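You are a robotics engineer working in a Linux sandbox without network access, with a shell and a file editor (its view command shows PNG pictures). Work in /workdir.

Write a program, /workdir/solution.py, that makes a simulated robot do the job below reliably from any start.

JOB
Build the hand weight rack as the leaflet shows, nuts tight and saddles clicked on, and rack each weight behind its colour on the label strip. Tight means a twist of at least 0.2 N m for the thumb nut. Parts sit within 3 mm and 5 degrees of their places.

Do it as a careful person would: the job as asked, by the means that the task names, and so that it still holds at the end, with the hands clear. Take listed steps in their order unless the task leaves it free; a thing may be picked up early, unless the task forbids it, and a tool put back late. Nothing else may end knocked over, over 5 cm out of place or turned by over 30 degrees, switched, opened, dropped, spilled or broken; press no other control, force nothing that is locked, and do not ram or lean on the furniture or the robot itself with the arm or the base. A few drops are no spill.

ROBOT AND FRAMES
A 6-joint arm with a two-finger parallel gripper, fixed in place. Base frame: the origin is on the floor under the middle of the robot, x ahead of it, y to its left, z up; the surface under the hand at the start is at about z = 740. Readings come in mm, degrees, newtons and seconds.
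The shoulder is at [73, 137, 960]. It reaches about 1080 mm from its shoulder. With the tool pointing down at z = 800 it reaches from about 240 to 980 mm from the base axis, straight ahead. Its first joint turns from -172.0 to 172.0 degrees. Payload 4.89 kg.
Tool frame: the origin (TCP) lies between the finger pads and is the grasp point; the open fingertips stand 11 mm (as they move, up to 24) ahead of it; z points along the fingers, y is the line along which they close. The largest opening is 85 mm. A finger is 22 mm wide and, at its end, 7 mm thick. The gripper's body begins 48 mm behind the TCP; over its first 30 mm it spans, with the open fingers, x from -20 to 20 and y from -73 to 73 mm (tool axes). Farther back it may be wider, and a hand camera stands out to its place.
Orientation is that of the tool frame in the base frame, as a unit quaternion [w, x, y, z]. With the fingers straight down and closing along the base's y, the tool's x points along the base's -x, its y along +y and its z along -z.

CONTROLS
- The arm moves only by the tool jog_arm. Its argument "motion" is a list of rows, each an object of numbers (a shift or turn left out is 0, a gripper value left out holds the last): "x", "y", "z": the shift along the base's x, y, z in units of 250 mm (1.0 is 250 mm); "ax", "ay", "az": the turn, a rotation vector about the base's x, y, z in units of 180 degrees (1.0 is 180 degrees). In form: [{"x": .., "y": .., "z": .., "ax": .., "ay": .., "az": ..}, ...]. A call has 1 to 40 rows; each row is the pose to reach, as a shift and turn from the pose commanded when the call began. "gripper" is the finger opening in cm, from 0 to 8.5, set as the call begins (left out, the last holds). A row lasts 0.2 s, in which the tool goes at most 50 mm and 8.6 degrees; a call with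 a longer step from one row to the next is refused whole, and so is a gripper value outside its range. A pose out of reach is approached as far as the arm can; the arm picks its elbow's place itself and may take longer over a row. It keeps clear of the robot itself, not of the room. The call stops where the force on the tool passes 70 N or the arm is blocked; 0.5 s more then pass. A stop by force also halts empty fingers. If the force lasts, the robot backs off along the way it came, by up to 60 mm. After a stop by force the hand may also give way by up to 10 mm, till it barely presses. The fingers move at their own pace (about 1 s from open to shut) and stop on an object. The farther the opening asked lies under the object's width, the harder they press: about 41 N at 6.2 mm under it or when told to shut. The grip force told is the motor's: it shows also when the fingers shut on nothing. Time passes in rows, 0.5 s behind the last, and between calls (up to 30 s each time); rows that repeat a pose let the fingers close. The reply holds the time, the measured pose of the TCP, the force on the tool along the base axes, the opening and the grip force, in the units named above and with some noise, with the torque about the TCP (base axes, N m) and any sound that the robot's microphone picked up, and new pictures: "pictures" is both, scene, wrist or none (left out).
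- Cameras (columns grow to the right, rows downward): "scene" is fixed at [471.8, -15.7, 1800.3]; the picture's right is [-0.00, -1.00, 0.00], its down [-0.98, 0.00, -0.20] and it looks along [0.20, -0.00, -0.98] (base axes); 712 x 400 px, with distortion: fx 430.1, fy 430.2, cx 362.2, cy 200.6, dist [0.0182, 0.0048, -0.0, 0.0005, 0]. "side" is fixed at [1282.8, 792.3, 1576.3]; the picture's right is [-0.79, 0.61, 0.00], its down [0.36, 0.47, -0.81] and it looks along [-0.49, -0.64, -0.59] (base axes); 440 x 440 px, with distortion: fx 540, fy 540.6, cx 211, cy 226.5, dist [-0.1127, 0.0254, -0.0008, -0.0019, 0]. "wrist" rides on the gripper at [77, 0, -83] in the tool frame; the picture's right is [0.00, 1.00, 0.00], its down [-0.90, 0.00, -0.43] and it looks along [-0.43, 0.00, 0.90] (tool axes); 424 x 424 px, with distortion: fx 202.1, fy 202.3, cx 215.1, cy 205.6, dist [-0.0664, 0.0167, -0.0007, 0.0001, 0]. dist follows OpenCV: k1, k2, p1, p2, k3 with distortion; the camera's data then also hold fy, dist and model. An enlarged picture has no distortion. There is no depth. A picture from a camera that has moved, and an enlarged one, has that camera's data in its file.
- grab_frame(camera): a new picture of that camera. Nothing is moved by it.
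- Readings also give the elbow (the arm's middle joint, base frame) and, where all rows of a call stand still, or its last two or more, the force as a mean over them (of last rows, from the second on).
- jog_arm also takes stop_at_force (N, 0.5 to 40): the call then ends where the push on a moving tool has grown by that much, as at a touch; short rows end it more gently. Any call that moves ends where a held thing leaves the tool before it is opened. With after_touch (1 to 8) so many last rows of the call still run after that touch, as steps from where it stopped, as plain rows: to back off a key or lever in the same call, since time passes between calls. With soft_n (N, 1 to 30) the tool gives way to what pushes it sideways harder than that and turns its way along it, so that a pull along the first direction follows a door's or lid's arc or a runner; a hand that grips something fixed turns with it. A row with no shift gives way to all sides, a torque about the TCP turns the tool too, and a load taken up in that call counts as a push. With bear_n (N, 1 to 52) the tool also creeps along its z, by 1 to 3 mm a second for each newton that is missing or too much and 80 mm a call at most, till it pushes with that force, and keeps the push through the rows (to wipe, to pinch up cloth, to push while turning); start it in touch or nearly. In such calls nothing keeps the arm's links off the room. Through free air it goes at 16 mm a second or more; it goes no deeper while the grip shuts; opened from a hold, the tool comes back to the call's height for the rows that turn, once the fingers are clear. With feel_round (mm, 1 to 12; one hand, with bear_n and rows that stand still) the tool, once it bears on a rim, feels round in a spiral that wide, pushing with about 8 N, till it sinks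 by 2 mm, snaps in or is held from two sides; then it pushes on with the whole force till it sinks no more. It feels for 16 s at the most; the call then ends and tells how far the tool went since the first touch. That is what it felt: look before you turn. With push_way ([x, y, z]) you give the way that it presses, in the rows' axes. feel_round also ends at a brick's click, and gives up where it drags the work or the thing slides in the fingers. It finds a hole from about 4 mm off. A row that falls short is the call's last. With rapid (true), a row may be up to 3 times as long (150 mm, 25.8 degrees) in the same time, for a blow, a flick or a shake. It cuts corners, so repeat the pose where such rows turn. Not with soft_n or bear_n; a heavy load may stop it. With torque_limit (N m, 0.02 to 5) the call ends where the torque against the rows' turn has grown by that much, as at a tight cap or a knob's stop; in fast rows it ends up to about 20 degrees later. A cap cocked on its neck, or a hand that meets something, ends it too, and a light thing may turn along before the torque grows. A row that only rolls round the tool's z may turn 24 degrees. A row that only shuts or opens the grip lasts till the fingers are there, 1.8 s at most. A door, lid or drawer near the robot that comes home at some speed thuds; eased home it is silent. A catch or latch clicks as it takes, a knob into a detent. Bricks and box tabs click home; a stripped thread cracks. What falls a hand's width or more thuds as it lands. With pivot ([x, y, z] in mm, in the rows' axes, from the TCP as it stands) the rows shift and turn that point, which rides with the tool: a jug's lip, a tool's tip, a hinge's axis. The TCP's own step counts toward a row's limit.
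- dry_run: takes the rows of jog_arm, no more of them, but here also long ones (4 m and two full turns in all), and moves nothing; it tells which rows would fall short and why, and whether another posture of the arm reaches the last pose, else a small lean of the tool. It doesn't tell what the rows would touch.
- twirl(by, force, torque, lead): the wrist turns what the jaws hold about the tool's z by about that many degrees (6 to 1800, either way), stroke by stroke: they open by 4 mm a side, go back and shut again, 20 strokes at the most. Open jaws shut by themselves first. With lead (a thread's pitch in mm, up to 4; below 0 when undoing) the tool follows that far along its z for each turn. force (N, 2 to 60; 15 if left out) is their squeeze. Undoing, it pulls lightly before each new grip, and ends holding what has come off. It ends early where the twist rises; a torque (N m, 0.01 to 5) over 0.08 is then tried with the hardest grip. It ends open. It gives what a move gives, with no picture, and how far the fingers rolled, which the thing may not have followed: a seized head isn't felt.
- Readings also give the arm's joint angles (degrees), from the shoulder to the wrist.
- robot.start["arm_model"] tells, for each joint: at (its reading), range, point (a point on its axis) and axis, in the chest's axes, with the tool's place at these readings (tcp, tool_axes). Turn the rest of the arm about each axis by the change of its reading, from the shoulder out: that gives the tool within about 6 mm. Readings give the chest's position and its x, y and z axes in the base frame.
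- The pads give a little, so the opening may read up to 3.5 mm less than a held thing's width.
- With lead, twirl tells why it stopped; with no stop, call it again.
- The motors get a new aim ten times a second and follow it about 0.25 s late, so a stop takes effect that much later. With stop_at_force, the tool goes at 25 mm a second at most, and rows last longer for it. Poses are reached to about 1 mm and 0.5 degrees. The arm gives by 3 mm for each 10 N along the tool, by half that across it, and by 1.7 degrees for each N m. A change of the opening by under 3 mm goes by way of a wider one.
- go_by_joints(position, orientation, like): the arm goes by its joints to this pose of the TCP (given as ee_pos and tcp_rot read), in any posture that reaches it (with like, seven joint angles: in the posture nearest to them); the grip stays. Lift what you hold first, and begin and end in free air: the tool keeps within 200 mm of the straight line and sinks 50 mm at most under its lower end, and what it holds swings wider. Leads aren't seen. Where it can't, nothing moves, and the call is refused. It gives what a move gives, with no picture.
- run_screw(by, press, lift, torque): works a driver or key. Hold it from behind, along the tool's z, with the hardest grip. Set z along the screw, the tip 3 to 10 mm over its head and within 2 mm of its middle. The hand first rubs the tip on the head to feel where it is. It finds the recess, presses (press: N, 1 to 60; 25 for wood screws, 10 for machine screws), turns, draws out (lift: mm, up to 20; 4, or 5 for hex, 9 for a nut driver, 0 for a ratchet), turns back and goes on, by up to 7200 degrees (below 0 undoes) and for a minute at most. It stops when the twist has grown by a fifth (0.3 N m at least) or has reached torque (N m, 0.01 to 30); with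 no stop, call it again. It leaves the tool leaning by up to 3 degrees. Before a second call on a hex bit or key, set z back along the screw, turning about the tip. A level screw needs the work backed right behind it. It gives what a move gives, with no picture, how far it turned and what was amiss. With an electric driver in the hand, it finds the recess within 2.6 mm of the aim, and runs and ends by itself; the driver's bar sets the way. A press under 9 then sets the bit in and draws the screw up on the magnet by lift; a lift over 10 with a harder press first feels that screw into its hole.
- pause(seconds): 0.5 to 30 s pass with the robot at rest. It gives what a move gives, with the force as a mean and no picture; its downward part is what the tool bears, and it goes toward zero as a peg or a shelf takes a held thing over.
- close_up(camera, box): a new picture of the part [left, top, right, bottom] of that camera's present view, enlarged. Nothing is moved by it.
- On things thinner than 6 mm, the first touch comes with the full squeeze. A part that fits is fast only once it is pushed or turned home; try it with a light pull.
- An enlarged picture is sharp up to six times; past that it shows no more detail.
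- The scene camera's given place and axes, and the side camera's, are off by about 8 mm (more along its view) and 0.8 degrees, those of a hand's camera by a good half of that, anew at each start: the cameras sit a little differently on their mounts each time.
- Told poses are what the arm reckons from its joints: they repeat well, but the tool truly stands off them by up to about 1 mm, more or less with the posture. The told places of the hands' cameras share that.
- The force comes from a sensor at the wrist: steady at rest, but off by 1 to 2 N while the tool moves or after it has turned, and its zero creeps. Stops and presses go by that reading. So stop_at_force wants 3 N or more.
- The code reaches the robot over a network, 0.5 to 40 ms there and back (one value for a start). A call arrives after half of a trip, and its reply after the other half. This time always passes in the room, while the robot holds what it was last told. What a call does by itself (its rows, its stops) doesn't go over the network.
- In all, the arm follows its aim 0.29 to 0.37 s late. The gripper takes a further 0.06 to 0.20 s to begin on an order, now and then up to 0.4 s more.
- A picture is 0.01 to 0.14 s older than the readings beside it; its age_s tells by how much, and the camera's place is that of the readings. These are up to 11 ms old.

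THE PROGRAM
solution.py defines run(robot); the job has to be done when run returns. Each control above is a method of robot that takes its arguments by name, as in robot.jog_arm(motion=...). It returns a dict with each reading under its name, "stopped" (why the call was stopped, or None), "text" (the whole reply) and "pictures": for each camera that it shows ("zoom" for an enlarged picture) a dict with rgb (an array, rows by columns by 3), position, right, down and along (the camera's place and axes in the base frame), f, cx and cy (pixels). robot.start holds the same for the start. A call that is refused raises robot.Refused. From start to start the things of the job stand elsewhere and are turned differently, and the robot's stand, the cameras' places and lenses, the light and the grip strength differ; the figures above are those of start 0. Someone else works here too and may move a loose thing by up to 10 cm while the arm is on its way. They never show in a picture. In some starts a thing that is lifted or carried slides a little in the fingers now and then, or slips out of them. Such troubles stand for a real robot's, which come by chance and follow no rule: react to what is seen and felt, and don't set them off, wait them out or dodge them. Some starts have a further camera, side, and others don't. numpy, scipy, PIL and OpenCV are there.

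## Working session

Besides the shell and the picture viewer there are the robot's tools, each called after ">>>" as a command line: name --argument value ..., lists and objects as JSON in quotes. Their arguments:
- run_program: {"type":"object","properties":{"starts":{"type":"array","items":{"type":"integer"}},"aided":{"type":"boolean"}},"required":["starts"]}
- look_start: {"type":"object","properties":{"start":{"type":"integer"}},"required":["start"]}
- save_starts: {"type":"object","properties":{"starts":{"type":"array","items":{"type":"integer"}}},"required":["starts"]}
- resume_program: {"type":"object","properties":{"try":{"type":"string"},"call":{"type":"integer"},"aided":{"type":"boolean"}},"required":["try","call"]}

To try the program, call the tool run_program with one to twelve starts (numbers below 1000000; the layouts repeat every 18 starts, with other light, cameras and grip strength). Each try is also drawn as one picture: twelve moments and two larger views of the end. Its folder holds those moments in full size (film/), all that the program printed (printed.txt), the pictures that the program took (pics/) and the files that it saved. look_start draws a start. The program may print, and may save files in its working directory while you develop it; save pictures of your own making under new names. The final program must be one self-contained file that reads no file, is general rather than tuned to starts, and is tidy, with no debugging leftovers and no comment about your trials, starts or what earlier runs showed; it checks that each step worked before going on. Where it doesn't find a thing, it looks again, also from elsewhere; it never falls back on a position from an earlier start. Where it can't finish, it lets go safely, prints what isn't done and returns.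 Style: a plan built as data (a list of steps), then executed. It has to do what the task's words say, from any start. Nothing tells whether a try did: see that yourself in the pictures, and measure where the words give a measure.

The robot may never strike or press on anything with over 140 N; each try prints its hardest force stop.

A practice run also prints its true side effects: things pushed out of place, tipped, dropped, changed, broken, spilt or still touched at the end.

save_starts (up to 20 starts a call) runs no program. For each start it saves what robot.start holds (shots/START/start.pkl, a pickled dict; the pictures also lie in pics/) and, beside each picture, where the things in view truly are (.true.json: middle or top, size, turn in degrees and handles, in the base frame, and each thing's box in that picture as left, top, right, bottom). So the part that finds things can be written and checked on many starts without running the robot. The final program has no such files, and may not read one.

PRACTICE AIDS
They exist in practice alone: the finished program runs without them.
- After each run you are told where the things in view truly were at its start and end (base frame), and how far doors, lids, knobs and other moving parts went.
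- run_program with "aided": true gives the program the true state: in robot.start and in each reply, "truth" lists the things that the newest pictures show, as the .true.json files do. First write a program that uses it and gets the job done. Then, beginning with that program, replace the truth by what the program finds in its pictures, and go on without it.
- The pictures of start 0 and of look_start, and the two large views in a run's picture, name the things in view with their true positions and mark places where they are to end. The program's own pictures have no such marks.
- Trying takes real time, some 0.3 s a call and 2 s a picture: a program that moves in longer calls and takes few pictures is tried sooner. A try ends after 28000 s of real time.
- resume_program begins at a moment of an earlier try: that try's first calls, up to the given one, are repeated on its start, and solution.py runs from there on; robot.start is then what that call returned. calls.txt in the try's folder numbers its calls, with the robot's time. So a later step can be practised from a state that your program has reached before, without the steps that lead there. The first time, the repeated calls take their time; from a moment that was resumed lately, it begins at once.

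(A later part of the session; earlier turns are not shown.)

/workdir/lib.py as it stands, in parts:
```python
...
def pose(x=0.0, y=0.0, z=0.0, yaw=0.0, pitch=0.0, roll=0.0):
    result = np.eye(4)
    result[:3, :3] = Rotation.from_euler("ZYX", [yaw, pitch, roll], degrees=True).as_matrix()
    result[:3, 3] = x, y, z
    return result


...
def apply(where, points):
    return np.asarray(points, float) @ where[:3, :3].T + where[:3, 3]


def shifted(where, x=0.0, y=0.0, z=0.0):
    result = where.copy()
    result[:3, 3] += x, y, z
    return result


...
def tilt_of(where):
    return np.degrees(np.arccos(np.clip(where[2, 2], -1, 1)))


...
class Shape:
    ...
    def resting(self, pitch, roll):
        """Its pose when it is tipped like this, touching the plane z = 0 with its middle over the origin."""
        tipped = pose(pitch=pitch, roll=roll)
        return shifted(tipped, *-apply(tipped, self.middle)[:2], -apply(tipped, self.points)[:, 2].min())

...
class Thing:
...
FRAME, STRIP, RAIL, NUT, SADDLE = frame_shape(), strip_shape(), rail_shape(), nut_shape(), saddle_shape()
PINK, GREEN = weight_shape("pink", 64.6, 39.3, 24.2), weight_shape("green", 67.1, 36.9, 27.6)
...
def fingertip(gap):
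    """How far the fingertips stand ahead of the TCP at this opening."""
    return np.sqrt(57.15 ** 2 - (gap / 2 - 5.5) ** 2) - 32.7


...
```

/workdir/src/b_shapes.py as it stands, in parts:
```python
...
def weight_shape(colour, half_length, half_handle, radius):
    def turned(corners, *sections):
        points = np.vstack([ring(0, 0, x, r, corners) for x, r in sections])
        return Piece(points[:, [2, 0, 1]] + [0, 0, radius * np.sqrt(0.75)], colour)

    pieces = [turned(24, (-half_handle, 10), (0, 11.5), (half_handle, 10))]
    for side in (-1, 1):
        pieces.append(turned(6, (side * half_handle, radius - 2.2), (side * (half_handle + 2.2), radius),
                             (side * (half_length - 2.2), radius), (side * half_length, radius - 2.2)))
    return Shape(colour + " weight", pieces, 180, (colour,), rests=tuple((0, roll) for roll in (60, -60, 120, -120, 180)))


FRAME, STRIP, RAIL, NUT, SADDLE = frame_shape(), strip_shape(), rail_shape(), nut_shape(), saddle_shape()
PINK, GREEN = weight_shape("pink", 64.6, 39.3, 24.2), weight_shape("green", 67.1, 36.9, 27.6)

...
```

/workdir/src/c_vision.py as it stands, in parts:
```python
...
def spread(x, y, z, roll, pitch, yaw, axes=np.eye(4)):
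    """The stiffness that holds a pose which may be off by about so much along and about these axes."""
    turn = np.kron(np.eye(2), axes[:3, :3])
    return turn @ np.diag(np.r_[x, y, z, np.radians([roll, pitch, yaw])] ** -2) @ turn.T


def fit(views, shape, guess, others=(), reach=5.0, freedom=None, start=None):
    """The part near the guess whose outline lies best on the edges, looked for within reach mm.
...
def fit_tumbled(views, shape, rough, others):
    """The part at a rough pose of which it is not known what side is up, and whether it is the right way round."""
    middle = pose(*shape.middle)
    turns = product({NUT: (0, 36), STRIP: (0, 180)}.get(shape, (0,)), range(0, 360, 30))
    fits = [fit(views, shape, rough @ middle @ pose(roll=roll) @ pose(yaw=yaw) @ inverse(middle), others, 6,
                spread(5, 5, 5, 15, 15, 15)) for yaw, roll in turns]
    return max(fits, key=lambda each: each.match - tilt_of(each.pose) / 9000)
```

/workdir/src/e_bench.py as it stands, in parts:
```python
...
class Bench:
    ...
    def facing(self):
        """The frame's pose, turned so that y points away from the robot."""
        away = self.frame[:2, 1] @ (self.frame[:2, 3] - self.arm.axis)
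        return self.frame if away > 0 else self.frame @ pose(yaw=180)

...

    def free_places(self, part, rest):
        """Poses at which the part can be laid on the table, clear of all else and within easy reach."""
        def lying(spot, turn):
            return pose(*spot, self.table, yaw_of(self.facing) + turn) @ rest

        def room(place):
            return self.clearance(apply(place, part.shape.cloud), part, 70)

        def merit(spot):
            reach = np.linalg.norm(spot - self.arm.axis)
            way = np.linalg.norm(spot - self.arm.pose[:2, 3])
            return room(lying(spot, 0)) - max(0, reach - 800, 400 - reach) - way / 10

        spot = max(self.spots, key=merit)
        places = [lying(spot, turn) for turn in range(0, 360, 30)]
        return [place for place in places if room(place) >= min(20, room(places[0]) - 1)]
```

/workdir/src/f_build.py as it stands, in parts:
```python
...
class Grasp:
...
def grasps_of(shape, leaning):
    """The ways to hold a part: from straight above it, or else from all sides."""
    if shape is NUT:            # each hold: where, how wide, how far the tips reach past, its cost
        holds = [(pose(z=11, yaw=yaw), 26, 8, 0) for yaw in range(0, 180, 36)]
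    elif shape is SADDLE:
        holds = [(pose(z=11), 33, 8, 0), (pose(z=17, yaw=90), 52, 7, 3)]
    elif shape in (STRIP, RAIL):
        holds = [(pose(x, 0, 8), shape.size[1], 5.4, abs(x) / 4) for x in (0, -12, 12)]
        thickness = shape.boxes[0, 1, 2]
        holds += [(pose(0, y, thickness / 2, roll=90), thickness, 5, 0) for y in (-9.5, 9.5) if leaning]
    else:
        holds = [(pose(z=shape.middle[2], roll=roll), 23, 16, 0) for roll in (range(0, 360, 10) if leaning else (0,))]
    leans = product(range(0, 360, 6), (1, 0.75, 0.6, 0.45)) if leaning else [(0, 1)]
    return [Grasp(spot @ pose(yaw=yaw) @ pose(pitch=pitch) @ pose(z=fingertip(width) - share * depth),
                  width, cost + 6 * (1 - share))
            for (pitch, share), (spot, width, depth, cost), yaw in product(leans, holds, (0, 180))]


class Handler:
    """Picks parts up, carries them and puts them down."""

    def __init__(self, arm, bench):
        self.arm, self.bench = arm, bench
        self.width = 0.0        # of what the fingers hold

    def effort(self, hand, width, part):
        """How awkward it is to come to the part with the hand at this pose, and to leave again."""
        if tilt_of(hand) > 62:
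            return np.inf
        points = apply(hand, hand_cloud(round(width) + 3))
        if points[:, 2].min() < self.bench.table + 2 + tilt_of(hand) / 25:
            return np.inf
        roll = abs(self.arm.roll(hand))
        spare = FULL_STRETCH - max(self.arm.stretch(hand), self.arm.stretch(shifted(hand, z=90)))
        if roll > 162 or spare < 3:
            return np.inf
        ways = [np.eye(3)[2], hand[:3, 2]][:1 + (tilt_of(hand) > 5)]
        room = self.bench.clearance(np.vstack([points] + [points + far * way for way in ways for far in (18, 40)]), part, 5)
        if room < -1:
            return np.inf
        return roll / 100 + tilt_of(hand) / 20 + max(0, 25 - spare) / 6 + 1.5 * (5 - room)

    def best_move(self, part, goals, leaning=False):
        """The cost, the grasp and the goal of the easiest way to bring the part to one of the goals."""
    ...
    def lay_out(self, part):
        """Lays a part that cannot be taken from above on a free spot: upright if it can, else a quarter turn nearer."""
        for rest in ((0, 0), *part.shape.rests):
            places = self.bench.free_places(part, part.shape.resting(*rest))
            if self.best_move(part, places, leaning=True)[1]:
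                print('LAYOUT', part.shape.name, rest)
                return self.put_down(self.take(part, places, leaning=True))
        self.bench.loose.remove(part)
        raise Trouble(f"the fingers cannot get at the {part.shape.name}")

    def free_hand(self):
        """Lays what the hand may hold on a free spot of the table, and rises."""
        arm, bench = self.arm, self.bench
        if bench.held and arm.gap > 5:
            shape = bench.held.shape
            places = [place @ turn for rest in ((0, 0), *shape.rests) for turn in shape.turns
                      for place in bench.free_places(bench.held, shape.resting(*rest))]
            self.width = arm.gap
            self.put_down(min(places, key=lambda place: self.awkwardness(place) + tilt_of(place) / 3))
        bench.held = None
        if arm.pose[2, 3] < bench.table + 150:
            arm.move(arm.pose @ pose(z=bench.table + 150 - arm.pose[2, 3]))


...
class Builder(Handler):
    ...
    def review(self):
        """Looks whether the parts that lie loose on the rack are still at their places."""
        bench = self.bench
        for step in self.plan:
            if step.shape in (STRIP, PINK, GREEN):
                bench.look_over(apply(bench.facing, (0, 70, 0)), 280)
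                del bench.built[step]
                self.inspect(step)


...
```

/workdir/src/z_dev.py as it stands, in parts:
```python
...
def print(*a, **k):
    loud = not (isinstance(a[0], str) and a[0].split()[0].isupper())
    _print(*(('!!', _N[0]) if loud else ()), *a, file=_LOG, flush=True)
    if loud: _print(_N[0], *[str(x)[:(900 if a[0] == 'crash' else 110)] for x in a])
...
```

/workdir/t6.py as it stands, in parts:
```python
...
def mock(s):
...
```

```bash
cd /workdir && python3 - <<'E'
p='src/f_build.py'; s=open(p).read()
a=s.index("    leans = product(range(0, 360, 6)"); b=s.index("\n\nclass Handler")
s=s[:a]+'''    pitches, shares, sides = (range(0, 360, 6), (1, 0.7, 0.45), (0,)) if leaning else ((0,), (1,), (0,))
    if leaning and shape not in (PINK, GREEN):
        shares, sides = shares + (0.25, 0.05), (0, -2, 2)
    leans = [pose(yaw=yaw, pitch=pitch) for yaw in (0, 180) for pitch in pitches]
    return [Grasp(spot @ lean @ shifted(np.eye(4), side, 0, fingertip(width) - share * depth),
                  width, cost + 6 * (1 - share))
            for (spot, width, depth, cost), lean, share, side in product(holds, leans, shares, sides)]
'''+s[b:]
s=s.replace("holds = [(pose(z=11, yaw=yaw), 26, 8, 0) for yaw in range(0, 180, 36)]","holds = [(pose(z=9, yaw=yaw), 26, 6, 0) for yaw in range(0, 180, 36)]")
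s=s.replace('''        if points[:, 2].min() < self.bench.table + 2 + tilt_of(hand) / 25:
            return np.inf
''','''        floor = points[:, 2].min() - self.bench.table
        if floor < 1.2:
            return np.inf
''')
s=s.replace("max(0, 25 - spare) / 6 + 1.5 * (5 - room)","max(0, 25 - spare) / 6 + 1.5 * (5 - room + max(0, 2.5 - floor))")
s=s.replace("self.bench.free_places(part, part.shape.resting(*rest))","self.bench.free_places(part, rest, part.pose)").replace("bench.free_places(bench.held, shape.resting(*rest))","bench.free_places(bench.held, rest, arm.pose)")
open(p,'w').write(s)
p='src/e_bench.py'; s=open(p).read()
s=s.replace("def free_places(self, part, rest):","def free_places(self, part, rest, near):").replace("+ turn) @ rest","+ turn) @ part.shape.resting(*rest)").replace("spot - self.arm.pose[:2, 3])","spot - near[:2, 3])")
open(p,'w').write(s)
E
./build.sh dev; cat > t10.py <<'E'
from t6 import *
B=mock(12); b=B.bench
for st in B.plan[:3]: b.built[st]=Thing(st.shape,st.place)
b.loose=[p for p in b.loose if p.shape not in (RAIL,STRIP)]
for sh,rests in ((SADDLE,[(90,0),(0,90),(0,180)]),(NUT,[(-90,0),(0,180)]),(RAIL,[(0,90),(0,141),(0,180),(90,0)]),(STRIP,[(0,90),(0,180),(90,0)]),(GREEN,[(90,0),(0,120)])):
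  for r in rests:
    out=[]
    for yaw in ((0,180) if sh in(RAIL,STRIP) else (10,100,190,280)):
        p=Thing(sh,b.facing@pose(0,-190,0,yaw)@sh.resting(*r)); t0=time.time()
        for rest in ((0,0),*sh.rests):
            c,g,goal=B.best_move(p,b.free_places(p,rest,p.pose),True)
            if g: break
        out.append('NONE' if not g else '%s c%.0f w%.0f tip%s t%.0f/%.0f %.0fs'%(rest,c,g.width,apply(g.hand,(0,0,-fingertip(g.width))).round(),tilt_of(p.pose@g.hand),tilt_of(goal@g.hand),time.time()-t0))
    print(sh.name,r,' | '.join(out))
E
python3 t10.py
```

```text
saddle (90, 0) (0, 0) c8 w33 tip[5. 0. 7.] t60/30 5s | (0, 0) c8 w33 tip[ 4.  0. 10.] t48/42 2s | (0, 0) c9 w33 tip[5. 0. 7.] t60/30 4s | (0, 0) c8 w33 tip[ 4. -0. 10.] t48/42 3s
saddle (0, 90) (0, 0) c8 w52 tip[-0. -3. 10.] t48/42 4s | (0, 0) c9 w52 tip[-0. -4. 11.] t60/30 6s | (0, 0) c8 w52 tip[-0. -7. 14.] t42/48 3s | (0, 0) c9 w52 tip[-0. -4. 11.] t60/30 7s
saddle (0, 180) (90, 0) c6 w33 tip[-7.  0. 15.] t60/30 16s | (90, 0) c5 w33 tip[ 5. -0. 17.] t42/48 15s | (90, 0) c6 w33 tip[ 7.  0. 15.] t60/30 13s | (90, 0) c5 w33 tip[-5.  0. 17.] t42/48 11s
thumb nut (-90, 0) (0, 0) c11 w26 tip[-1.  0.  8.] t60/30 8s | (0, 0) c11 w26 tip[-2.  0. 10.] t48/42 5s | (0, 0) c11 w26 tip[-1.  0.  8.] t60/30 8s | (0, 0) c11 w26 tip[-2.  0. 10.] t42/48 3s
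thumb nut (0, 180) (-90, 0) c11 w26 tip[-1.  2.  8.] t42/48 22s | (-90, 0) c11 w26 tip[-2.  0.  8.] t42/48 22s | (-90, 0) c11 w26 tip[-1. -2.  8.] t42/48 22s | (-90, 0) c11 w26 tip[-1.  0. 10.] t30/60 21s
rail (0, 90) (0, 45) c5 w16 tip[2. 4. 8.] t0/45 9s | (0, 45) c4 w16 tip[2. 4. 8.] t0/45 8s
rail (0, 141) (0, 45) c7 w16 tip[-1.  5.  8.] t51/45 3s | NONE
rail (0, 180) (90, 0) c6 w25 tip[ 4.  0. 12.] t42/48 54s | (90, 0) c6 w25 tip[-4.  0. 12.] t42/48 51s
rail (90, 0) (0, 0) c11 w25 tip[2. 0. 8.] t60/30 8s | (0, 0) c11 w25 tip[2. 0. 8.] t60/30 8s
label strip (0, 90) (0, 45) c5 w14 tip[2. 4. 7.] t0/45 9s | (0, 45) c4 w14 tip[2. 4. 7.] t0/45 8s
label strip (0, 180) (90, 0) c13 w24 tip[2. 0. 7.] t30/60 12s | (90, 0) c13 w24 tip[2. 0. 7.] t30/60 12s
label strip (90, 0) (0, 0) c11 w24 tip[2. 0. 8.] t60/30 8s | (0, 0) c11 w24 tip[2. 0. 8.] t60/30 8s
green weight (90, 0) (0, 0) c6 w23 tip[ 8. -0. 10.] t60/30 16s | (0, 0) c5 w23 tip[ 8.  0. 10.] t60/30 16s | (0, 0) c6 w23 tip[ 8. -0. 10.] t60/30 15s | (0, 0) c5 w23 tip[ 8. -0. 10.] t60/30 16s
green weight (0, 120) (0, 60) c6 w23 tip[ -1. -11.  24.] t31/31 23s | (0, 60) c5 w23 tip[  0. -11.  24.] t30/30 14s | (0, 60) c6 w23 tip[ -0. -11.  24.] t30/30 23s | (0, 60) c5 w23 tip[ -0. -11.  24.] t30/30 14s
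```

```bash
cd /workdir && python3 - <<'E'
p='src/c_vision.py'; s=open(p).read()
a=s.index("    middle = pose(*shape.middle)\n    turns")
s=s[:a]+'''    def rolled(where, step):
        return [where @ pose(*shape.middle, roll=roll) @ pose(*-shape.middle) for roll in range(0, 360, step)]

    fits = [fit(views, shape, guess @ pose(yaw=yaw), others, 6, spread(5, 5, 5, 15, 15, 15))
            for guess in rolled(rough, 30) for yaw in {NUT: (0, 36), STRIP: (0, 180)}.get(shape, (0,))]
    part = max(fits, key=lambda each: each.match)
    if shape in WEIGHTS:
        part.pose = min(rolled(part.pose, 60), key=tilt_of)
    return part

'''
open(p,'w').write(s)
p='src/b_shapes.py'; s=open(p).read()
s=s.replace(", rests=tuple((0, roll) for roll in (60, -60, 120, -120, 180)))",")")
s=s.replace('''PINK, GREEN = weight_shape''','''WEIGHTS = PINK, GREEN = weight_shape''')
open(p,'w').write(s)
p='src/f_build.py'; s=open(p).read()
s=s.replace("in (PINK, GREEN)","in WEIGHTS").replace("in (STRIP, PINK, GREEN)","in (STRIP, *WEIGHTS)")
open(p,'w').write(s)
E
./build.sh dev; export OMP_NUM_THREADS=1 OPENBLAS_NUM_THREADS=1; (python3 mock.py 7 0.4 1 > v/m2.txt 2>&1 & python3 mock.py 3 0.3 > v/m3.txt 2>&1; wait); cut -c1-200 v/m2.txt | uniq | tail -30; cut -c1-200 v/m3.txt | uniq | tail -30
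```

```text
1287 pink weight in place 1: the pink weight in place 1 is not seen at its place
  mock: dropped pink weight [ 869. -202.  832.] [0.   0.87 0.5 ]
1327 pink weight in place 1: the pink weight has slipped
  mock: HAND HITS pink weight
  mock: set pink weight [ 869. -202.  832.] [0.   0.87 0.5 ]
1381 pink weight in place 1: the pink weight in place 1 is not seen at its place
  mock: dropped pink weight [ 869. -202.  848.] [0. 0. 1.]
1420 pink weight in place 1: a move was stopped (the held thing left the tool)
  mock: set pink weight [741.  52. 761.] [0. 0. 1.]
  mock: dropped green weight [1083.  -17.  764.] [-0.   -0.87  0.5 ]
1560 green weight in place 4: the green weight has slipped
  mock: dropped green weight [741.  52. 764.] [-0.    0.87  0.5 ]
1583 green weight in place 4: a move was stopped (the held thing left the tool)
  mock: dropped green weight [ 719. -358.  873.] [-0.  0. -1.]
1607 green weight in place 4: a move was stopped (the held thing left the tool)
  mock: HAND HITS green weight
  mock: dropped green weight [ 719. -357.  873.] [-0.   -0.87  0.5 ]
1646 green weight in place 4: a move was stopped (the held thing left the tool)
  mock: HAND HITS green weight
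  mock: dropped green weight [ 719. -357.  886.] [-0. -0.  1.]
1682 green weight in place 4: the green weight has slipped
  mock: dropped green weight [ 719. -357.  852.] [-0.    0.87 -0.5 ]
1723 green weight in place 4: a move was stopped (the held thing left the tool)
  mock: dropped green weight [ 719. -357.  851.] [-0.  0. -1.]
1762 green weight in place 4: a move was stopped (the held thing left the tool)
  mock: set green weight [ 719. -358.  835.] [-0.  0. -1.]
1817 green weight in place 4: the green weight in place 4 is not seen at its place
1817 Stopping: gave up on the green weight in place 4
1817 Not done: green weight in place 4
t 2014.4000000001988
94 label strip: a move was stopped (the held thing left the tool)
  mock: set label strip [530.  53. 747.] [ 0. -0.  1.]
  mock: dropped saddle [727. -24. 840.] [-1. -0.  0.]
531 saddle 4 on the back rail: a move was stopped (the held thing left the tool)
  mock: set saddle [568.  16. 754.] [ 0. -0.  1.]
600 saddle 4 on the back rail: the saddle does not hold
  mock: set saddle [568.  16. 754.] [ 0. -0.  1.]
  mock: set green weight [767. 168. 764.] [-0.  0.  1.]
  mock: dropped green weight [762. -63. 850.] [-0.   -0.87  0.5 ]
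763 green weight in place 4: a move was stopped (the held thing left the tool)
  mock: set green weight [762. -63. 835.] [-0.   -0.87  0.5 ]
818 green weight in place 4: the green weight in place 4 is not seen at its place
  mock: set green weight [762. -63. 835.] [-0.   -0.87  0.5 ]
870 green weight in place 4: the green weight in place 4 is not seen at its place
  mock: dropped green weight [762. -63. 873.] [0.   0.87 0.5 ]
906 green weight in place 4: a move was stopped (the held thing left the tool)
  mock: HAND HITS green weight
  mock: dropped green weight [762. -63. 886.] [0. 0. 1.]
942 green weight in place 4: the green weight has slipped
  mock: HAND HITS green weight
  mock: dropped green weight [762. -63. 898.] [0.   0.87 0.5 ]
979 green weight in place 4: a move was stopped (the held thing left the tool)
  mock: HAND HITS green weight
  mock: set green weight [762. -63. 835.] [0.   0.87 0.5 ]
1048 green weight in place 4: the green weight in place 4 is not seen at its place
  mock: set green weight [762. -63. 835.] [0.   0.87 0.5 ]
1100 green weight in place 4: the green weight in place 4 is not seen at its place
1100 Stopping: gave up on the green weight in place 4
1100 Not done: green weight in place 4
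t 1194.2000000000864
```

>>> run_program --starts '[181,182,183,184,185,187,188,189,190,191,193,195]' --aided true

```text
start 181: the program ran to its end; ended at 174 s after 137 calls; force stops 0; side effects: none; picture: runs/014_start181/film.png
truly, at the start (base frame, mm): hand weight rack frame middle [700.0, -131.0, 780.0], turned -133.0 degrees; rack rail middle [600.0, -56.0, 751.0], turned -134.0 degrees; rack rail middle [561.0, -8.0, 751.0], turned -140.0 degrees; label strip middle [501.0, 34.0, 747.0], turned -139.0 degrees; vinyl hand weight middle [935.0, 128.0, 761.0], turned -74.0 degrees; vinyl hand weight middle [818.0, 311.0, 761.0], turned -45.0 degrees; vinyl hand weight middle [1046.0, 56.0, 764.0], turned -73.0 degrees; vinyl hand weight middle [886.0, 256.0, 764.0], turned -42.0 degrees; thumb nut middle [783.0, 184.0, 749.0], turned -133.0 degrees; rack saddle middle [347.0, -157.0, 754.0], turned -156.0 degrees; rack saddle middle [410.0, -200.0, 754.0], turned -122.0 degrees; rack saddle middle [463.0, -273.0, 754.0], turned 107.0 degrees; rack saddle middle [583.0, -375.0, 754.0], turned -155.0 degrees; thumb nut middle [721.0, 157.0, 749.0], turned 91.0 degrees; rack saddle middle [295.0, -238.0, 754.0], turned -113.0 degrees; rack saddle middle [337.0, -334.0, 754.0], turned -143.0 degrees
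truly, at the end (base frame, mm): hand weight rack frame middle [700.0, -131.0, 780.0], turned -133.0 degrees; rack rail middle [600.0, -56.0, 751.0], turned -134.0 degrees; rack rail middle [561.0, -8.0, 751.0], turned -140.0 degrees; label strip middle [501.0, 34.0, 747.0], turned -139.0 degrees; vinyl hand weight middle [935.0, 128.0, 761.0], turned -74.0 degrees; vinyl hand weight middle [818.0, 311.0, 761.0], turned -45.0 degrees; vinyl hand weight middle [1046.0, 56.0, 764.0], turned -73.0 degrees; vinyl hand weight middle [886.0, 256.0, 764.0], turned -42.0 degrees; thumb nut middle [783.0, 184.0, 749.0], turned -133.0 degrees; rack saddle middle [347.0, -157.0, 754.0], turned -156.0 degrees; rack saddle middle [410.0, -200.0, 754.0], turned -122.0 degrees; rack saddle middle [463.0, -273.0, 754.0], turned 107.0 degrees; rack saddle middle [583.0, -375.0, 754.0], turned -155.0 degrees; thumb nut middle [721.0, 157.0, 749.0], turned 91.0 degrees; rack saddle middle [295.0, -238.0, 754.0], turned -113.0 degrees; rack saddle middle [337.0, -334.0, 754.0], turned -143.0 degrees
137 Stopping: the arm fell short of its aim
137 Not done: label strip, front rail, back rail, nut on the front rail, nut on the back rail, saddle 1 on the fro

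start 182: the program ran to its end; ended at 586 s after 373 calls; force stops 0; side effects: none; picture: runs/014_start182/film.png
truly, at the start (base frame, mm): hand weight rack frame middle [800.0, -203.0, 780.0], turned -138.0 degrees; rack rail middle [670.0, -127.0, 751.0], turned -135.0 degrees; rack rail middle [617.0, -81.0, 751.0], turned -131.0 degrees; label strip middle [577.0, -29.0, 747.0], turned -133.0 degrees; vinyl hand weight middle [981.0, 70.0, 761.0], turned -35.0 degrees; vinyl hand weight middle [853.0, 246.0, 761.0], turned -45.0 degrees; vinyl hand weight middle [1062.0, 8.0, 764.0], turned -52.0 degrees; vinyl hand weight middle [946.0, 185.0, 764.0], turned -46.0 degrees; thumb nut middle [760.0, 86.0, 749.0], turned 31.0 degrees; rack saddle middle [449.0, -245.0, 754.0], turned -130.0 degrees; rack saddle middle [492.0, -287.0, 754.0], turned -139.0 degrees; rack saddle middle [545.0, -341.0, 754.0], turned -127.0 degrees; rack saddle middle [653.0, -447.0, 754.0], turned -146.0 degrees; thumb nut middle [826.0, 62.0, 749.0], turned -124.0 degrees; rack saddle middle [356.0, -295.0, 754.0], turned -119.0 degrees; rack saddle middle [404.0, -212.0, 754.0], turned -125.0 degrees
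truly, at the end (base frame, mm): hand weight rack frame middle [800.0, -203.0, 780.0], turned -138.0 degrees; rack rail middle [670.0, -127.0, 751.0], turned -135.0 degrees; rack rail middle [617.0, -82.0, 751.0], turned -131.0 degrees; label strip middle [603.0, -54.0, 747.0], turned -132.0 degrees; vinyl hand weight middle [981.0, 70.0, 761.0], turned -35.0 degrees; vinyl hand weight middle [853.0, 246.0, 761.0], turned -45.0 degrees; vinyl hand weight middle [1062.0, 8.0, 764.0], turned -52.0 degrees; vinyl hand weight middle [946.0, 185.0, 764.0], turned -46.0 degrees; thumb nut middle [760.0, 86.0, 749.0], turned 31.0 degrees; rack saddle middle [449.0, -245.0, 754.0], turned -130.0 degrees; rack saddle middle [492.0, -287.0, 754.0], turned -139.0 degrees; rack saddle middle [545.0, -341.0, 754.0], turned -127.0 degrees; rack saddle middle [653.0, -447.0, 754.0], turned -146.0 degrees; thumb nut middle [826.0, 62.0, 749.0], turned -124.0 degrees; rack saddle middle [356.0, -295.0, 754.0], turned -119.0 degrees; rack saddle middle [404.0, -212.0, 754.0], turned -125.0 degrees
168 label strip: the fingers met something on their way to the label strip
245 label strip: the label strip does not go home
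282 label strip: the label strip has slipped
283 label strip: a move was stopped (stopped in row 1: the held thing left the tool; the commanded pose is now the
307 label strip: the fingers cannot get at the label strip
329 label strip: the fingers cannot get at the label strip
351 label strip: the fingers cannot get at the label strip
373 label strip: the fingers cannot get at the label strip
373 Stopping: gave up on the label strip
373 Not done: label strip, front rail, back rail, nut on the front rail, nut on the back rail, saddle 1 on the fro

start 183: the program ran to its end; ended at 144 s after 118 calls; force stops 0; side effects: none; picture: runs/014_start183/film.png
truly, at the start (base frame, mm): hand weight rack frame middle [693.0, -148.0, 780.0], turned 42.0 degrees; rack rail middle [602.0, -28.0, 751.0], turned -137.0 degrees; rack rail middle [568.0, 16.0, 751.0], turned -133.0 degrees; label strip middle [514.0, 39.0, 747.0], turned -131.0 degrees; vinyl hand weight middle [915.0, 183.0, 761.0], turned -38.0 degrees; vinyl hand weight middle [746.0, 269.0, 761.0], turned -42.0 degrees; vinyl hand weight middle [1016.0, 73.0, 764.0], turned -11.0 degrees; vinyl hand weight middle [846.0, 243.0, 764.0], turned -42.0 degrees; thumb nut middle [767.0, 168.0, 749.0], turned -122.0 degrees; rack saddle middle [370.0, -165.0, 754.0], turned -152.0 degrees; rack saddle middle [446.0, -213.0, 754.0], turned -137.0 degrees; rack saddle middle [464.0, -279.0, 754.0], turned -130.0 degrees; rack saddle middle [575.0, -370.0, 754.0], turned -146.0 degrees; thumb nut middle [806.0, 62.0, 749.0], turned -119.0 degrees; rack saddle middle [293.0, -224.0, 754.0], turned 161.0 degrees; rack saddle middle [360.0, -292.0, 754.0], turned -157.0 degrees
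truly, at the end (base frame, mm): hand weight rack frame middle [693.0, -148.0, 780.0], turned 42.0 degrees; rack rail middle [602.0, -28.0, 751.0], turned -137.0 degrees; rack rail middle [568.0, 16.0, 751.0], turned -133.0 degrees; label strip middle [514.0, 39.0, 747.0], turned -131.0 degrees; vinyl hand weight middle [915.0, 183.0, 761.0], turned -38.0 degrees; vinyl hand weight middle [746.0, 269.0, 761.0], turned -42.0 degrees; vinyl hand weight middle [1016.0, 73.0, 764.0], turned -11.0 degrees; vinyl hand weight middle [846.0, 243.0, 764.0], turned -42.0 degrees; thumb nut middle [767.0, 168.0, 749.0], turned -122.0 degrees; rack saddle middle [370.0, -165.0, 754.0], turned -152.0 degrees; rack saddle middle [446.0, -213.0, 754.0], turned -137.0 degrees; rack saddle middle [464.0, -279.0, 754.0], turned -130.0 degrees; rack saddle middle [575.0, -370.0, 754.0], turned -146.0 degrees; thumb nut middle [806.0, 62.0, 749.0], turned -119.0 degrees; rack saddle middle [293.0, -224.0, 754.0], turned 161.0 degrees; rack saddle middle [360.0, -292.0, 754.0], turned -157.0 degrees
118 Stopping: the arm fell short of its aim
118 Not done: label strip, front rail, back rail, nut on the front rail, nut on the back rail, saddle 1 on the fro

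start 184: the program ran to its end; ended at 1238 s after 747 calls; force stops 0; side effects: none; picture: runs/014_start184/film.png
truly, at the start (base frame, mm): hand weight rack frame middle [608.0, -234.0, 780.0], turned -138.0 degrees; rack rail middle [510.0, -131.0, 751.0], turned -132.0 degrees; rack rail middle [448.0, -108.0, 751.0], turned -135.0 degrees; label strip middle [394.0, -92.0, 747.0], turned -136.0 degrees; vinyl hand weight middle [873.0, 10.0, 761.0], turned -43.0 degrees; vinyl hand weight middle [655.0, 178.0, 761.0], turned -39.0 degrees; vinyl hand weight middle [913.0, -79.0, 764.0], turned -42.0 degrees; vinyl hand weight middle [762.0, 146.0, 764.0], turned -41.0 degrees; thumb nut middle [664.0, 60.0, 749.0], turned -150.0 degrees; rack saddle middle [232.0, -236.0, 754.0], turned -116.0 degrees; rack saddle middle [327.0, -309.0, 754.0], turned -126.0 degrees; rack saddle middle [381.0, -379.0, 754.0], turned -93.0 degrees; rack saddle middle [489.0, -454.0, 754.0], turned -103.0 degrees; thumb nut middle [788.0, -59.0, 749.0], turned -133.0 degrees; rack saddle middle [180.0, -356.0, 754.0], turned -127.0 degrees; rack saddle middle [236.0, -428.0, 754.0], turned -153.0 degrees
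truly, at the end (base frame, mm): hand weight rack frame middle [607.0, -234.0, 780.0], turned -138.0 degrees; rack rail middle [653.0, -285.0, 801.0], turned -138.0 degrees; rack rail middle [584.0, -207.0, 801.0], turned -138.0 degrees; label strip middle [560.0, -181.0, 765.0], turned -137.0 degrees; vinyl hand weight middle [646.0, -222.0, 835.0], turned -138.0 degrees; vinyl hand weight middle [699.0, -174.0, 835.0], turned -138.0 degrees; vinyl hand weight middle [540.0, -319.0, 838.0], turned -138.0 degrees; vinyl hand weight middle [592.0, -271.0, 838.0], turned -138.0 degrees; thumb nut middle [711.0, -92.0, 815.0], turned -167.0 degrees; rack saddle middle [733.0, -212.0, 813.0], turned -138.0 degrees; rack saddle middle [611.0, -183.0, 813.0], turned -138.0 degrees; rack saddle middle [557.0, -231.0, 813.0], turned -138.0 degrees; rack saddle middle [504.0, -280.0, 813.0], turned -138.0 degrees; thumb nut middle [527.0, -401.0, 815.0], turned 122.0 degrees; rack saddle middle [664.0, -134.0, 813.0], turned -138.0 degrees; rack saddle middle [680.0, -260.0, 813.0], turned -138.0 degrees
747 The rack is built and the weights are racked.

start 185: the program ran to its end; ended at 1245 s after 697 calls; force stops 0; side effects: none; picture: runs/014_start185/film.png
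truly, at the start (base frame, mm): hand weight rack frame middle [639.0, -279.0, 780.0], turned -138.0 degrees; rack rail middle [540.0, -193.0, 751.0], turned -137.0 degrees; rack rail middle [476.0, -144.0, 751.0], turned -132.0 degrees; label strip middle [447.0, -93.0, 747.0], turned -132.0 degrees; vinyl hand weight middle [898.0, 35.0, 761.0], turned -17.0 degrees; vinyl hand weight middle [726.0, 147.0, 761.0], turned -48.0 degrees; vinyl hand weight middle [974.0, -78.0, 764.0], turned -9.0 degrees; vinyl hand weight middle [810.0, 109.0, 764.0], turned -37.0 degrees; thumb nut middle [693.0, 35.0, 749.0], turned -164.0 degrees; rack saddle middle [287.0, -298.0, 754.0], turned -134.0 degrees; rack saddle middle [360.0, -346.0, 754.0], turned -148.0 degrees; rack saddle middle [399.0, -407.0, 754.0], turned -154.0 degrees; rack saddle middle [491.0, -485.0, 754.0], turned -127.0 degrees; thumb nut middle [780.0, -23.0, 749.0], turned -157.0 degrees; rack saddle middle [191.0, -356.0, 754.0], turned -97.0 degrees; rack saddle middle [282.0, -399.0, 754.0], turned -126.0 degrees
truly, at the end (base frame, mm): hand weight rack frame middle [639.0, -279.0, 780.0], turned -138.0 degrees; rack rail middle [686.0, -330.0, 801.0], turned -138.0 degrees; rack rail middle [615.0, -253.0, 801.0], turned -138.0 degrees; label strip middle [591.0, -226.0, 765.0], turned -138.0 degrees; vinyl hand weight middle [677.0, -267.0, 835.0], turned 43.0 degrees; vinyl hand weight middle [729.0, -219.0, 835.0], turned -138.0 degrees; vinyl hand weight middle [570.0, -365.0, 838.0], turned 42.0 degrees; vinyl hand weight middle [624.0, -316.0, 838.0], turned -138.0 degrees; thumb nut middle [558.0, -445.0, 815.0], turned -96.0 degrees; rack saddle middle [765.0, -257.0, 813.0],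 turned -138.0 degrees; rack saddle middle [712.0, -305.0, 813.0], turned -138.0 degrees; rack saddle middle [659.0, -354.0, 813.0], turned -138.0 degrees; rack saddle middle [536.0, -326.0, 813.0], turned -137.0 degrees; thumb nut middle [742.0, -137.0, 815.0], turned -169.0 degrees; rack saddle middle [695.0, -180.0, 813.0], turned -138.0 degrees; rack saddle middle [642.0, -228.0, 813.0], turned -137.0 degrees
697 The rack is built and the weights are racked.

start 187: the program ran to its end; ended at 1391 s after 868 calls; force stops 0; side effects: none; picture: runs/014_start187/film.png
truly, at the start (base frame, mm): hand weight rack frame middle [782.0, -268.0, 780.0], turned -134.0 degrees; rack rail middle [701.0, -149.0, 751.0], turned 43.0 degrees; rack rail middle [614.0, -147.0, 751.0], turned -134.0 degrees; label strip middle [581.0, -101.0, 747.0], turned -133.0 degrees; vinyl hand weight middle [987.0, 32.0, 761.0], turned -43.0 degrees; vinyl hand weight middle [895.0, 179.0, 761.0], turned -53.0 degrees; vinyl hand weight middle [1083.0, -17.0, 764.0], turned -25.0 degrees; vinyl hand weight middle [918.0, 83.0, 764.0], turned -42.0 degrees; thumb nut middle [741.0, 52.0, 749.0], turned -154.0 degrees; rack saddle middle [436.0, -235.0, 754.0], turned -142.0 degrees; rack saddle middle [507.0, -340.0, 754.0], turned -151.0 degrees; rack saddle middle [588.0, -417.0, 754.0], turned -125.0 degrees; rack saddle middle [630.0, -469.0, 754.0], turned -124.0 degrees; thumb nut middle [909.0, -61.0, 749.0], turned -160.0 degrees; rack saddle middle [387.0, -384.0, 754.0], turned -129.0 degrees; rack saddle middle [424.0, -448.0, 754.0], turned -118.0 degrees
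truly, at the end (base frame, mm): hand weight rack frame middle [782.0, -268.0, 780.0], turned -134.0 degrees; rack rail middle [757.0, -244.0, 801.0], turned 46.0 degrees; rack rail middle [831.0, -316.0, 801.0], turned -134.0 degrees; label strip middle [731.0, -220.0, 765.0], turned -134.0 degrees; vinyl hand weight middle [820.0, -254.0, 835.0], turned -134.0 degrees; vinyl hand weight middle [868.0, -202.0, 835.0], turned -134.0 degrees; vinyl hand weight middle [720.0, -359.0, 838.0], turned -134.0 degrees; vinyl hand weight middle [769.0, -306.0, 838.0], turned -133.0 degrees; thumb nut middle [875.0, -119.0, 815.0], turned -163.0 degrees; rack saddle middle [682.0, -322.0, 813.0], turned -134.0 degrees; rack saddle middle [732.0, -270.0, 813.0], turned -133.0 degrees; rack saddle middle [806.0, -342.0, 813.0], turned -133.0 degrees; rack saddle middle [756.0, -394.0, 813.0], turned -134.0 degrees; thumb nut middle [713.0, -440.0, 815.0], turned 126.0 degrees; rack saddle middle [905.0, -237.0, 813.0], turned -134.0 degrees; rack saddle middle [856.0, -290.0, 813.0], turned -134.0 degrees
711 pink weight in place 2: the pink weight was not grasped as meant
868 The rack is built and the weights are racked.

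start 188: the program ran to its end; ended at 1290 s after 797 calls; force stops 0; side effects: none; picture: runs/014_start188/film.png
truly, at the start (base frame, mm): hand weight rack frame middle [750.0, -333.0, 780.0], turned -132.0 degrees; rack rail middle [635.0, -239.0, 751.0], turned -135.0 degrees; rack rail middle [613.0, -195.0, 751.0], turned -135.0 degrees; label strip middle [535.0, -131.0, 747.0], turned -135.0 degrees; vinyl hand weight middle [947.0, -120.0, 761.0], turned -39.0 degrees; vinyl hand weight middle [746.0, 55.0, 761.0], turned -45.0 degrees; vinyl hand weight middle [1067.0, -171.0, 764.0], turned -32.0 degrees; vinyl hand weight middle [874.0, 40.0, 764.0], turned -50.0 degrees; thumb nut middle [761.0, -15.0, 749.0], turned -142.0 degrees; rack saddle middle [425.0, -291.0, 754.0], turned -87.0 degrees; rack saddle middle [465.0, -409.0, 754.0], turned -139.0 degrees; rack saddle middle [531.0, -469.0, 754.0], turned 62.0 degrees; rack saddle middle [621.0, -565.0, 754.0], turned -145.0 degrees; thumb nut middle [883.0, -93.0, 749.0], turned -154.0 degrees; rack saddle middle [363.0, -391.0, 754.0], turned -61.0 degrees; rack saddle middle [398.0, -472.0, 754.0], turned -173.0 degrees
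truly, at the end (base frame, mm): hand weight rack frame middle [749.0, -333.0, 780.0], turned -132.0 degrees; rack rail middle [799.0, -379.0, 801.0], turned -132.0 degrees; rack rail middle [724.0, -309.0, 801.0], turned -132.0 degrees; label strip middle [697.0, -285.0, 765.0], turned -132.0 degrees; vinyl hand weight middle [787.0, -316.0, 835.0], turned -132.0 degrees; vinyl hand weight middle [835.0, -265.0, 835.0], turned -132.0 degrees; vinyl hand weight middle [689.0, -424.0, 838.0], turned -132.0 degrees; vinyl hand weight middle [737.0, -370.0, 838.0], turned -132.0 degrees; thumb nut middle [840.0, -182.0, 815.0], turned -161.0 degrees; rack saddle middle [872.0, -300.0, 813.0], turned -132.0 degrees; rack saddle middle [824.0, -353.0, 813.0], turned -133.0 degrees; rack saddle middle [699.0, -335.0, 813.0], turned 48.0 degrees; rack saddle middle [727.0, -459.0, 813.0], turned -132.0 degrees; thumb nut middle [684.0, -506.0, 815.0], turned 127.0 degrees; rack saddle middle [796.0, -229.0, 813.0], turned 48.0 degrees; rack saddle middle [748.0, -282.0, 813.0], turned -132.0 degrees
797 The rack is built and the weights are racked.

start 189: the program ran to its end; ended at 1288 s after 765 calls; force stops 0; side effects: none; picture: runs/014_start189/film.png
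truly, at the start (base frame, mm): hand weight rack frame middle [724.0, -202.0, 780.0], turned -141.0 degrees; rack rail middle [616.0, -119.0, 751.0], turned -135.0 degrees; rack rail middle [588.0, -65.0, 751.0], turned -134.0 degrees; label strip middle [548.0, -22.0, 747.0], turned -131.0 degrees; vinyl hand weight middle [913.0, 48.0, 761.0], turned -48.0 degrees; vinyl hand weight middle [798.0, 242.0, 761.0], turned -50.0 degrees; vinyl hand weight middle [1022.0, -55.0, 764.0], turned -60.0 degrees; vinyl hand weight middle [872.0, 179.0, 764.0], turned -43.0 degrees; thumb nut middle [702.0, 155.0, 749.0], turned -101.0 degrees; rack saddle middle [397.0, -173.0, 754.0], turned -47.0 degrees; rack saddle middle [427.0, -275.0, 754.0], turned -160.0 degrees; rack saddle middle [493.0, -330.0, 754.0], turned -127.0 degrees; rack saddle middle [600.0, -446.0, 754.0], turned -119.0 degrees; thumb nut middle [760.0, 97.0, 749.0], turned -119.0 degrees; rack saddle middle [319.0, -295.0, 754.0], turned -107.0 degrees; rack saddle middle [336.0, -402.0, 754.0], turned -115.0 degrees
truly, at the end (base frame, mm): hand weight rack frame middle [724.0, -202.0, 780.0], turned -141.0 degrees; rack rail middle [768.0, -256.0, 801.0], turned -141.0 degrees; rack rail middle [702.0, -175.0, 801.0], turned -141.0 degrees; label strip middle [679.0, -148.0, 765.0], turned -141.0 degrees; vinyl hand weight middle [764.0, -193.0, 835.0], turned -141.0 degrees; vinyl hand weight middle [820.0, -147.0, 835.0], turned -141.0 degrees; vinyl hand weight middle [652.0, -284.0, 838.0], turned -140.0 degrees; vinyl hand weight middle [708.0, -239.0, 838.0], turned -141.0 degrees; thumb nut middle [835.0, -66.0, 815.0], turned -95.0 degrees; rack saddle middle [786.0, -106.0, 813.0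], turned 39.0 degrees; rack saddle middle [730.0, -152.0, 813.0], turned -141.0 degrees; rack saddle middle [740.0, -278.0, 813.0], turned -141.0 degrees; rack saddle middle [685.0, -324.0, 813.0], turned -141.0 degrees; thumb nut middle [635.0, -365.0, 815.0], turned -169.0 degrees; rack saddle middle [852.0, -187.0, 813.0], turned -141.0 degrees; rack saddle middle [796.0, -233.0, 813.0], turned -141.0 degrees
292 nut on the back rail: the thumb nut was not grasped as meant
765 The rack is built and the weights are racked.

start 190: the program ran to its end; ended at 499 s after 303 calls; force stops 0; side effects: none; picture: runs/014_start190/film.png
truly, at the start (base frame, mm): hand weight rack frame middle [724.0, -142.0, 780.0], turned -140.0 degrees; rack rail middle [615.0, -58.0, 751.0], turned -137.0 degrees; rack rail middle [572.0, 7.0, 751.0], turned -134.0 degrees; label strip middle [492.0, 11.0, 747.0], turned -130.0 degrees; vinyl hand weight middle [965.0, 146.0, 761.0], turned -62.0 degrees; vinyl hand weight middle [797.0, 288.0, 761.0], turned -31.0 degrees; vinyl hand weight middle [1031.0, 41.0, 764.0], turned -44.0 degrees; vinyl hand weight middle [891.0, 259.0, 764.0], turned -49.0 degrees; thumb nut middle [772.0, 145.0, 749.0], turned -148.0 degrees; rack saddle middle [333.0, -161.0, 754.0], turned -147.0 degrees; rack saddle middle [406.0, -215.0, 754.0], turned -141.0 degrees; rack saddle middle [466.0, -280.0, 754.0], turned -141.0 degrees; rack saddle middle [560.0, -342.0, 754.0], turned -44.0 degrees; thumb nut middle [826.0, 111.0, 749.0], turned -121.0 degrees; rack saddle middle [256.0, -240.0, 754.0], turned 40.0 degrees; rack saddle middle [356.0, -292.0, 754.0], turned -167.0 degrees
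truly, at the end (base frame, mm): hand weight rack frame middle [724.0, -142.0, 780.0], turned -140.0 degrees; rack rail middle [701.0, -115.0, 801.0], turned -140.0 degrees; rack rail middle [648.0, -75.0, 751.0], turned -139.0 degrees; label strip middle [679.0, -88.0, 765.0], turned -139.0 degrees; vinyl hand weight middle [965.0, 146.0, 761.0], turned -62.0 degrees; vinyl hand weight middle [797.0, 288.0, 761.0], turned -31.0 degrees; vinyl hand weight middle [1031.0, 41.0, 764.0], turned -44.0 degrees; vinyl hand weight middle [891.0, 259.0, 764.0], turned -49.0 degrees; thumb nut middle [772.0, 145.0, 749.0], turned -148.0 degrees; rack saddle middle [333.0, -161.0, 754.0], turned -147.0 degrees; rack saddle middle [406.0, -215.0, 754.0], turned -141.0 degrees; rack saddle middle [466.0, -280.0, 754.0], turned -141.0 degrees; rack saddle middle [560.0, -342.0, 754.0], turned -44.0 degrees; thumb nut middle [826.0, 111.0, 749.0], turned -121.0 degrees; rack saddle middle [256.0, -240.0, 754.0], turned 40.0 degrees; rack saddle middle [356.0, -292.0, 754.0], turned -167.0 degrees
231 back rail: a move was stopped (stopped in row 10: the held thing left the tool; the commanded pose is now the 
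243 back rail: the fingers cannot get at the rail
253 back rail: the fingers cannot get at the rail
263 back rail: the fingers cannot get at the rail
273 back rail: the fingers cannot get at the rail
283 back rail: the fingers cannot get at the rail
293 back rail: the fingers cannot get at the rail
303 back rail: the fingers cannot get at the rail
303 Stopping: gave up on the back rail
303 Not done: back rail, nut on the front rail, nut on the back rail, saddle 1 on the front rail, saddle 2 on the

start 191: the program ran to its end; ended at 1244 s after 779 calls; force stops 0; side effects: none; picture: runs/014_start191/film.png
truly, at the start (base frame, mm): hand weight rack frame middle [635.0, -186.0, 780.0], turned -133.0 degrees; rack rail middle [515.0, -108.0, 751.0], turned -134.0 degrees; rack rail middle [497.0, -52.0, 751.0], turned -135.0 degrees; label strip middle [439.0, -18.0, 747.0], turned -138.0 degrees; vinyl hand weight middle [868.0, -32.0, 761.0], turned -52.0 degrees; vinyl hand weight middle [669.0, 196.0, 761.0], turned -40.0 degrees; vinyl hand weight middle [953.0, -96.0, 764.0], turned -38.0 degrees; vinyl hand weight middle [792.0, 162.0, 764.0], turned -36.0 degrees; thumb nut middle [573.0, 119.0, 749.0], turned -149.0 degrees; rack saddle middle [285.0, -202.0, 754.0], turned -145.0 degrees; rack saddle middle [349.0, -273.0, 754.0], turned -139.0 degrees; rack saddle middle [419.0, -332.0, 754.0], turned -157.0 degrees; rack saddle middle [472.0, -396.0, 754.0], turned -133.0 degrees; thumb nut middle [694.0, 63.0, 749.0], turned -133.0 degrees; rack saddle middle [254.0, -282.0, 754.0], turned -120.0 degrees; rack saddle middle [267.0, -365.0, 754.0], turned -141.0 degrees
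truly, at the end (base frame, mm): hand weight rack frame middle [635.0, -186.0, 780.0], turned -133.0 degrees; rack rail middle [685.0, -233.0, 801.0], turned -133.0 degrees; rack rail middle [609.0, -161.0, 801.0], turned -133.0 degrees; label strip middle [584.0, -137.0, 765.0], turned -133.0 degrees; vinyl hand weight middle [722.0, -119.0, 835.0], turned -133.0 degrees; vinyl hand weight middle [673.0, -171.0, 835.0], turned -133.0 degrees; vinyl hand weight middle [573.0, -276.0, 838.0], turned -133.0 degrees; vinyl hand weight middle [624.0, -224.0, 838.0], turned -134.0 degrees; thumb nut middle [568.0, -359.0, 815.0], turned 124.0 degrees; rack saddle middle [759.0, -154.0, 813.0], turned -133.0 degrees; rack saddle middle [710.0, -207.0, 813.0], turned -133.0 degrees; rack saddle middle [661.0, -259.0, 813.0], turned -133.0 degrees; rack saddle middle [611.0, -312.0, 813.0], turned -133.0 degrees; thumb nut middle [727.0, -36.0, 815.0], turned -90.0 degrees; rack saddle middle [683.0, -82.0, 813.0], turned -133.0 degrees; rack saddle middle [634.0, -135.0, 813.0], turned -133.0 degrees
107 label strip: the label strip has slipped
108 label strip: a move was stopped (stopped in row 2: the held thing left the tool; the commanded pose is now the
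327 saddle 1 on the front rail: the saddle was not grasped as meant
779 The rack is built and the weights are racked.

start 193: the program ran to its end; ended at 1264 s after 783 calls; force stops 0; side effects: none; picture: runs/014_start193/film.png
truly, at the start (base frame, mm): hand weight rack frame middle [736.0, -141.0, 780.0], turned 46.0 degrees; rack rail middle [634.0, -51.0, 751.0], turned -129.0 degrees; rack rail middle [578.0, 15.0, 751.0], turned -139.0 degrees; label strip middle [501.0, 44.0, 747.0], turned -135.0 degrees; vinyl hand weight middle [959.0, 107.0, 761.0], turned -29.0 degrees; vinyl hand weight middle [774.0, 277.0, 761.0], turned -49.0 degrees; vinyl hand weight middle [1045.0, 26.0, 764.0], turned -46.0 degrees; vinyl hand weight middle [897.0, 252.0, 764.0], turned -45.0 degrees; thumb nut middle [670.0, 205.0, 749.0], turned -121.0 degrees; rack saddle middle [372.0, -120.0, 754.0], turned -157.0 degrees; rack saddle middle [448.0, -193.0, 754.0], turned 153.0 degrees; rack saddle middle [501.0, -256.0, 754.0], turned -81.0 degrees; rack saddle middle [576.0, -382.0, 754.0], turned 91.0 degrees; thumb nut middle [803.0, 164.0, 749.0], turned -157.0 degrees; rack saddle middle [281.0, -192.0, 754.0], turned -137.0 degrees; rack saddle middle [348.0, -279.0, 754.0], turned -106.0 degrees
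truly, at the end (base frame, mm): hand weight rack frame middle [736.0, -141.0, 780.0], turned 46.0 degrees; rack rail middle [686.0, -93.0, 801.0], turned -134.0 degrees; rack rail middle [761.0, -166.0, 801.0], turned -134.0 degrees; label strip middle [787.0, -191.0, 765.0], turned 46.0 degrees; vinyl hand weight middle [700.0, -155.0, 835.0], turned -134.0 degrees; vinyl hand weight middle [649.0, -208.0, 835.0], turned -134.0 degrees; vinyl hand weight middle [799.0, -51.0, 838.0], turned -134.0 degrees; vinyl hand weight middle [750.0, -104.0, 838.0], turned -134.0 degrees; thumb nut middle [641.0, -289.0, 815.0], turned 163.0 degrees; rack saddle middle [835.0, -88.0, 813.0], turned -134.0 degrees; rack saddle middle [785.0, -140.0, 813.0], turned -134.0 degrees; rack saddle middle [661.0, -119.0, 813.0], turned -134.0 degrees; rack saddle middle [611.0, -171.0, 813.0], turned 46.0 degrees; thumb nut middle [805.0, 31.0, 815.0], turned 161.0 degrees; rack saddle middle [761.0, -16.0, 813.0], turned -134.0 degrees; rack saddle middle [711.0, -68.0, 813.0], turned -134.0 degrees
731 green weight in place 4: the fingers met something on their way to the green weight
783 The rack is built and the weights are racked.

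start 195: the program ran to its end; ended at 423 s after 381 calls; force stops 0; side effects: none; picture: runs/014_start195/film.png
truly, at the start (base frame, mm): hand weight rack frame middle [707.0, -285.0, 780.0], turned -128.0 degrees; rack rail middle [592.0, -171.0, 751.0], turned -136.0 degrees; rack rail middle [555.0, -135.0, 751.0], turned -137.0 degrees; label strip middle [527.0, -92.0, 747.0], turned -136.0 degrees; vinyl hand weight middle [953.0, 37.0, 761.0], turned -13.0 degrees; vinyl hand weight middle [809.0, 185.0, 761.0], turned -34.0 degrees; vinyl hand weight middle [958.0, -120.0, 764.0], turned -44.0 degrees; vinyl hand weight middle [873.0, 108.0, 764.0], turned -41.0 degrees; thumb nut middle [791.0, 29.0, 749.0], turned -99.0 degrees; rack saddle middle [373.0, -285.0, 754.0], turned 70.0 degrees; rack saddle middle [439.0, -344.0, 754.0], turned -38.0 degrees; rack saddle middle [478.0, -414.0, 754.0], turned -135.0 degrees; rack saddle middle [598.0, -525.0, 754.0], turned -16.0 degrees; thumb nut middle [812.0, -27.0, 749.0], turned -132.0 degrees; rack saddle middle [293.0, -309.0, 754.0], turned -142.0 degrees; rack saddle middle [355.0, -419.0, 754.0], turned -116.0 degrees
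truly, at the end (base frame, mm): hand weight rack frame middle [707.0, -285.0, 780.0], turned -128.0 degrees; rack rail middle [592.0, -171.0, 751.0], turned -136.0 degrees; rack rail middle [555.0, -135.0, 751.0], turned -137.0 degrees; label strip middle [623.0, -192.0, 747.0], turned -135.0 degrees; vinyl hand weight middle [953.0, 37.0, 761.0], turned -13.0 degrees; vinyl hand weight middle [809.0, 185.0, 761.0], turned -34.0 degrees; vinyl hand weight middle [958.0, -120.0, 764.0], turned -44.0 degrees; vinyl hand weight middle [873.0, 108.0, 764.0], turned -41.0 degrees; thumb nut middle [791.0, 29.0, 749.0], turned -99.0 degrees; rack saddle middle [373.0, -285.0, 754.0], turned 70.0 degrees; rack saddle middle [439.0, -344.0, 754.0], turned -38.0 degrees; rack saddle middle [478.0, -414.0, 754.0], turned -135.0 degrees; rack saddle middle [598.0, -525.0, 754.0], turned -16.0 degrees; thumb nut middle [812.0, -27.0, 749.0], turned -132.0 degrees; rack saddle middle [293.0, -309.0, 754.0], turned -142.0 degrees; rack saddle middle [355.0, -419.0, 754.0], turned -116.0 degrees
204 label strip: the label strip does not go home
235 label strip: the fingers met something on their way to the label strip
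259 label strip: the fingers met something on their way to the label strip
284 label strip: the fingers met something on their way to the label strip
308 label strip: the fingers met something on their way to the label strip
332 label strip: the fingers met something on their way to the label strip
355 label strip: the fingers met something on their way to the label strip
380 label strip: the fingers met something on their way to the label strip
380 Stopping: gave up on the label strip
381 Not done: label strip, front rail, back rail, nut on the front rail, nut on the back rail, saddle 1 on the fro
```

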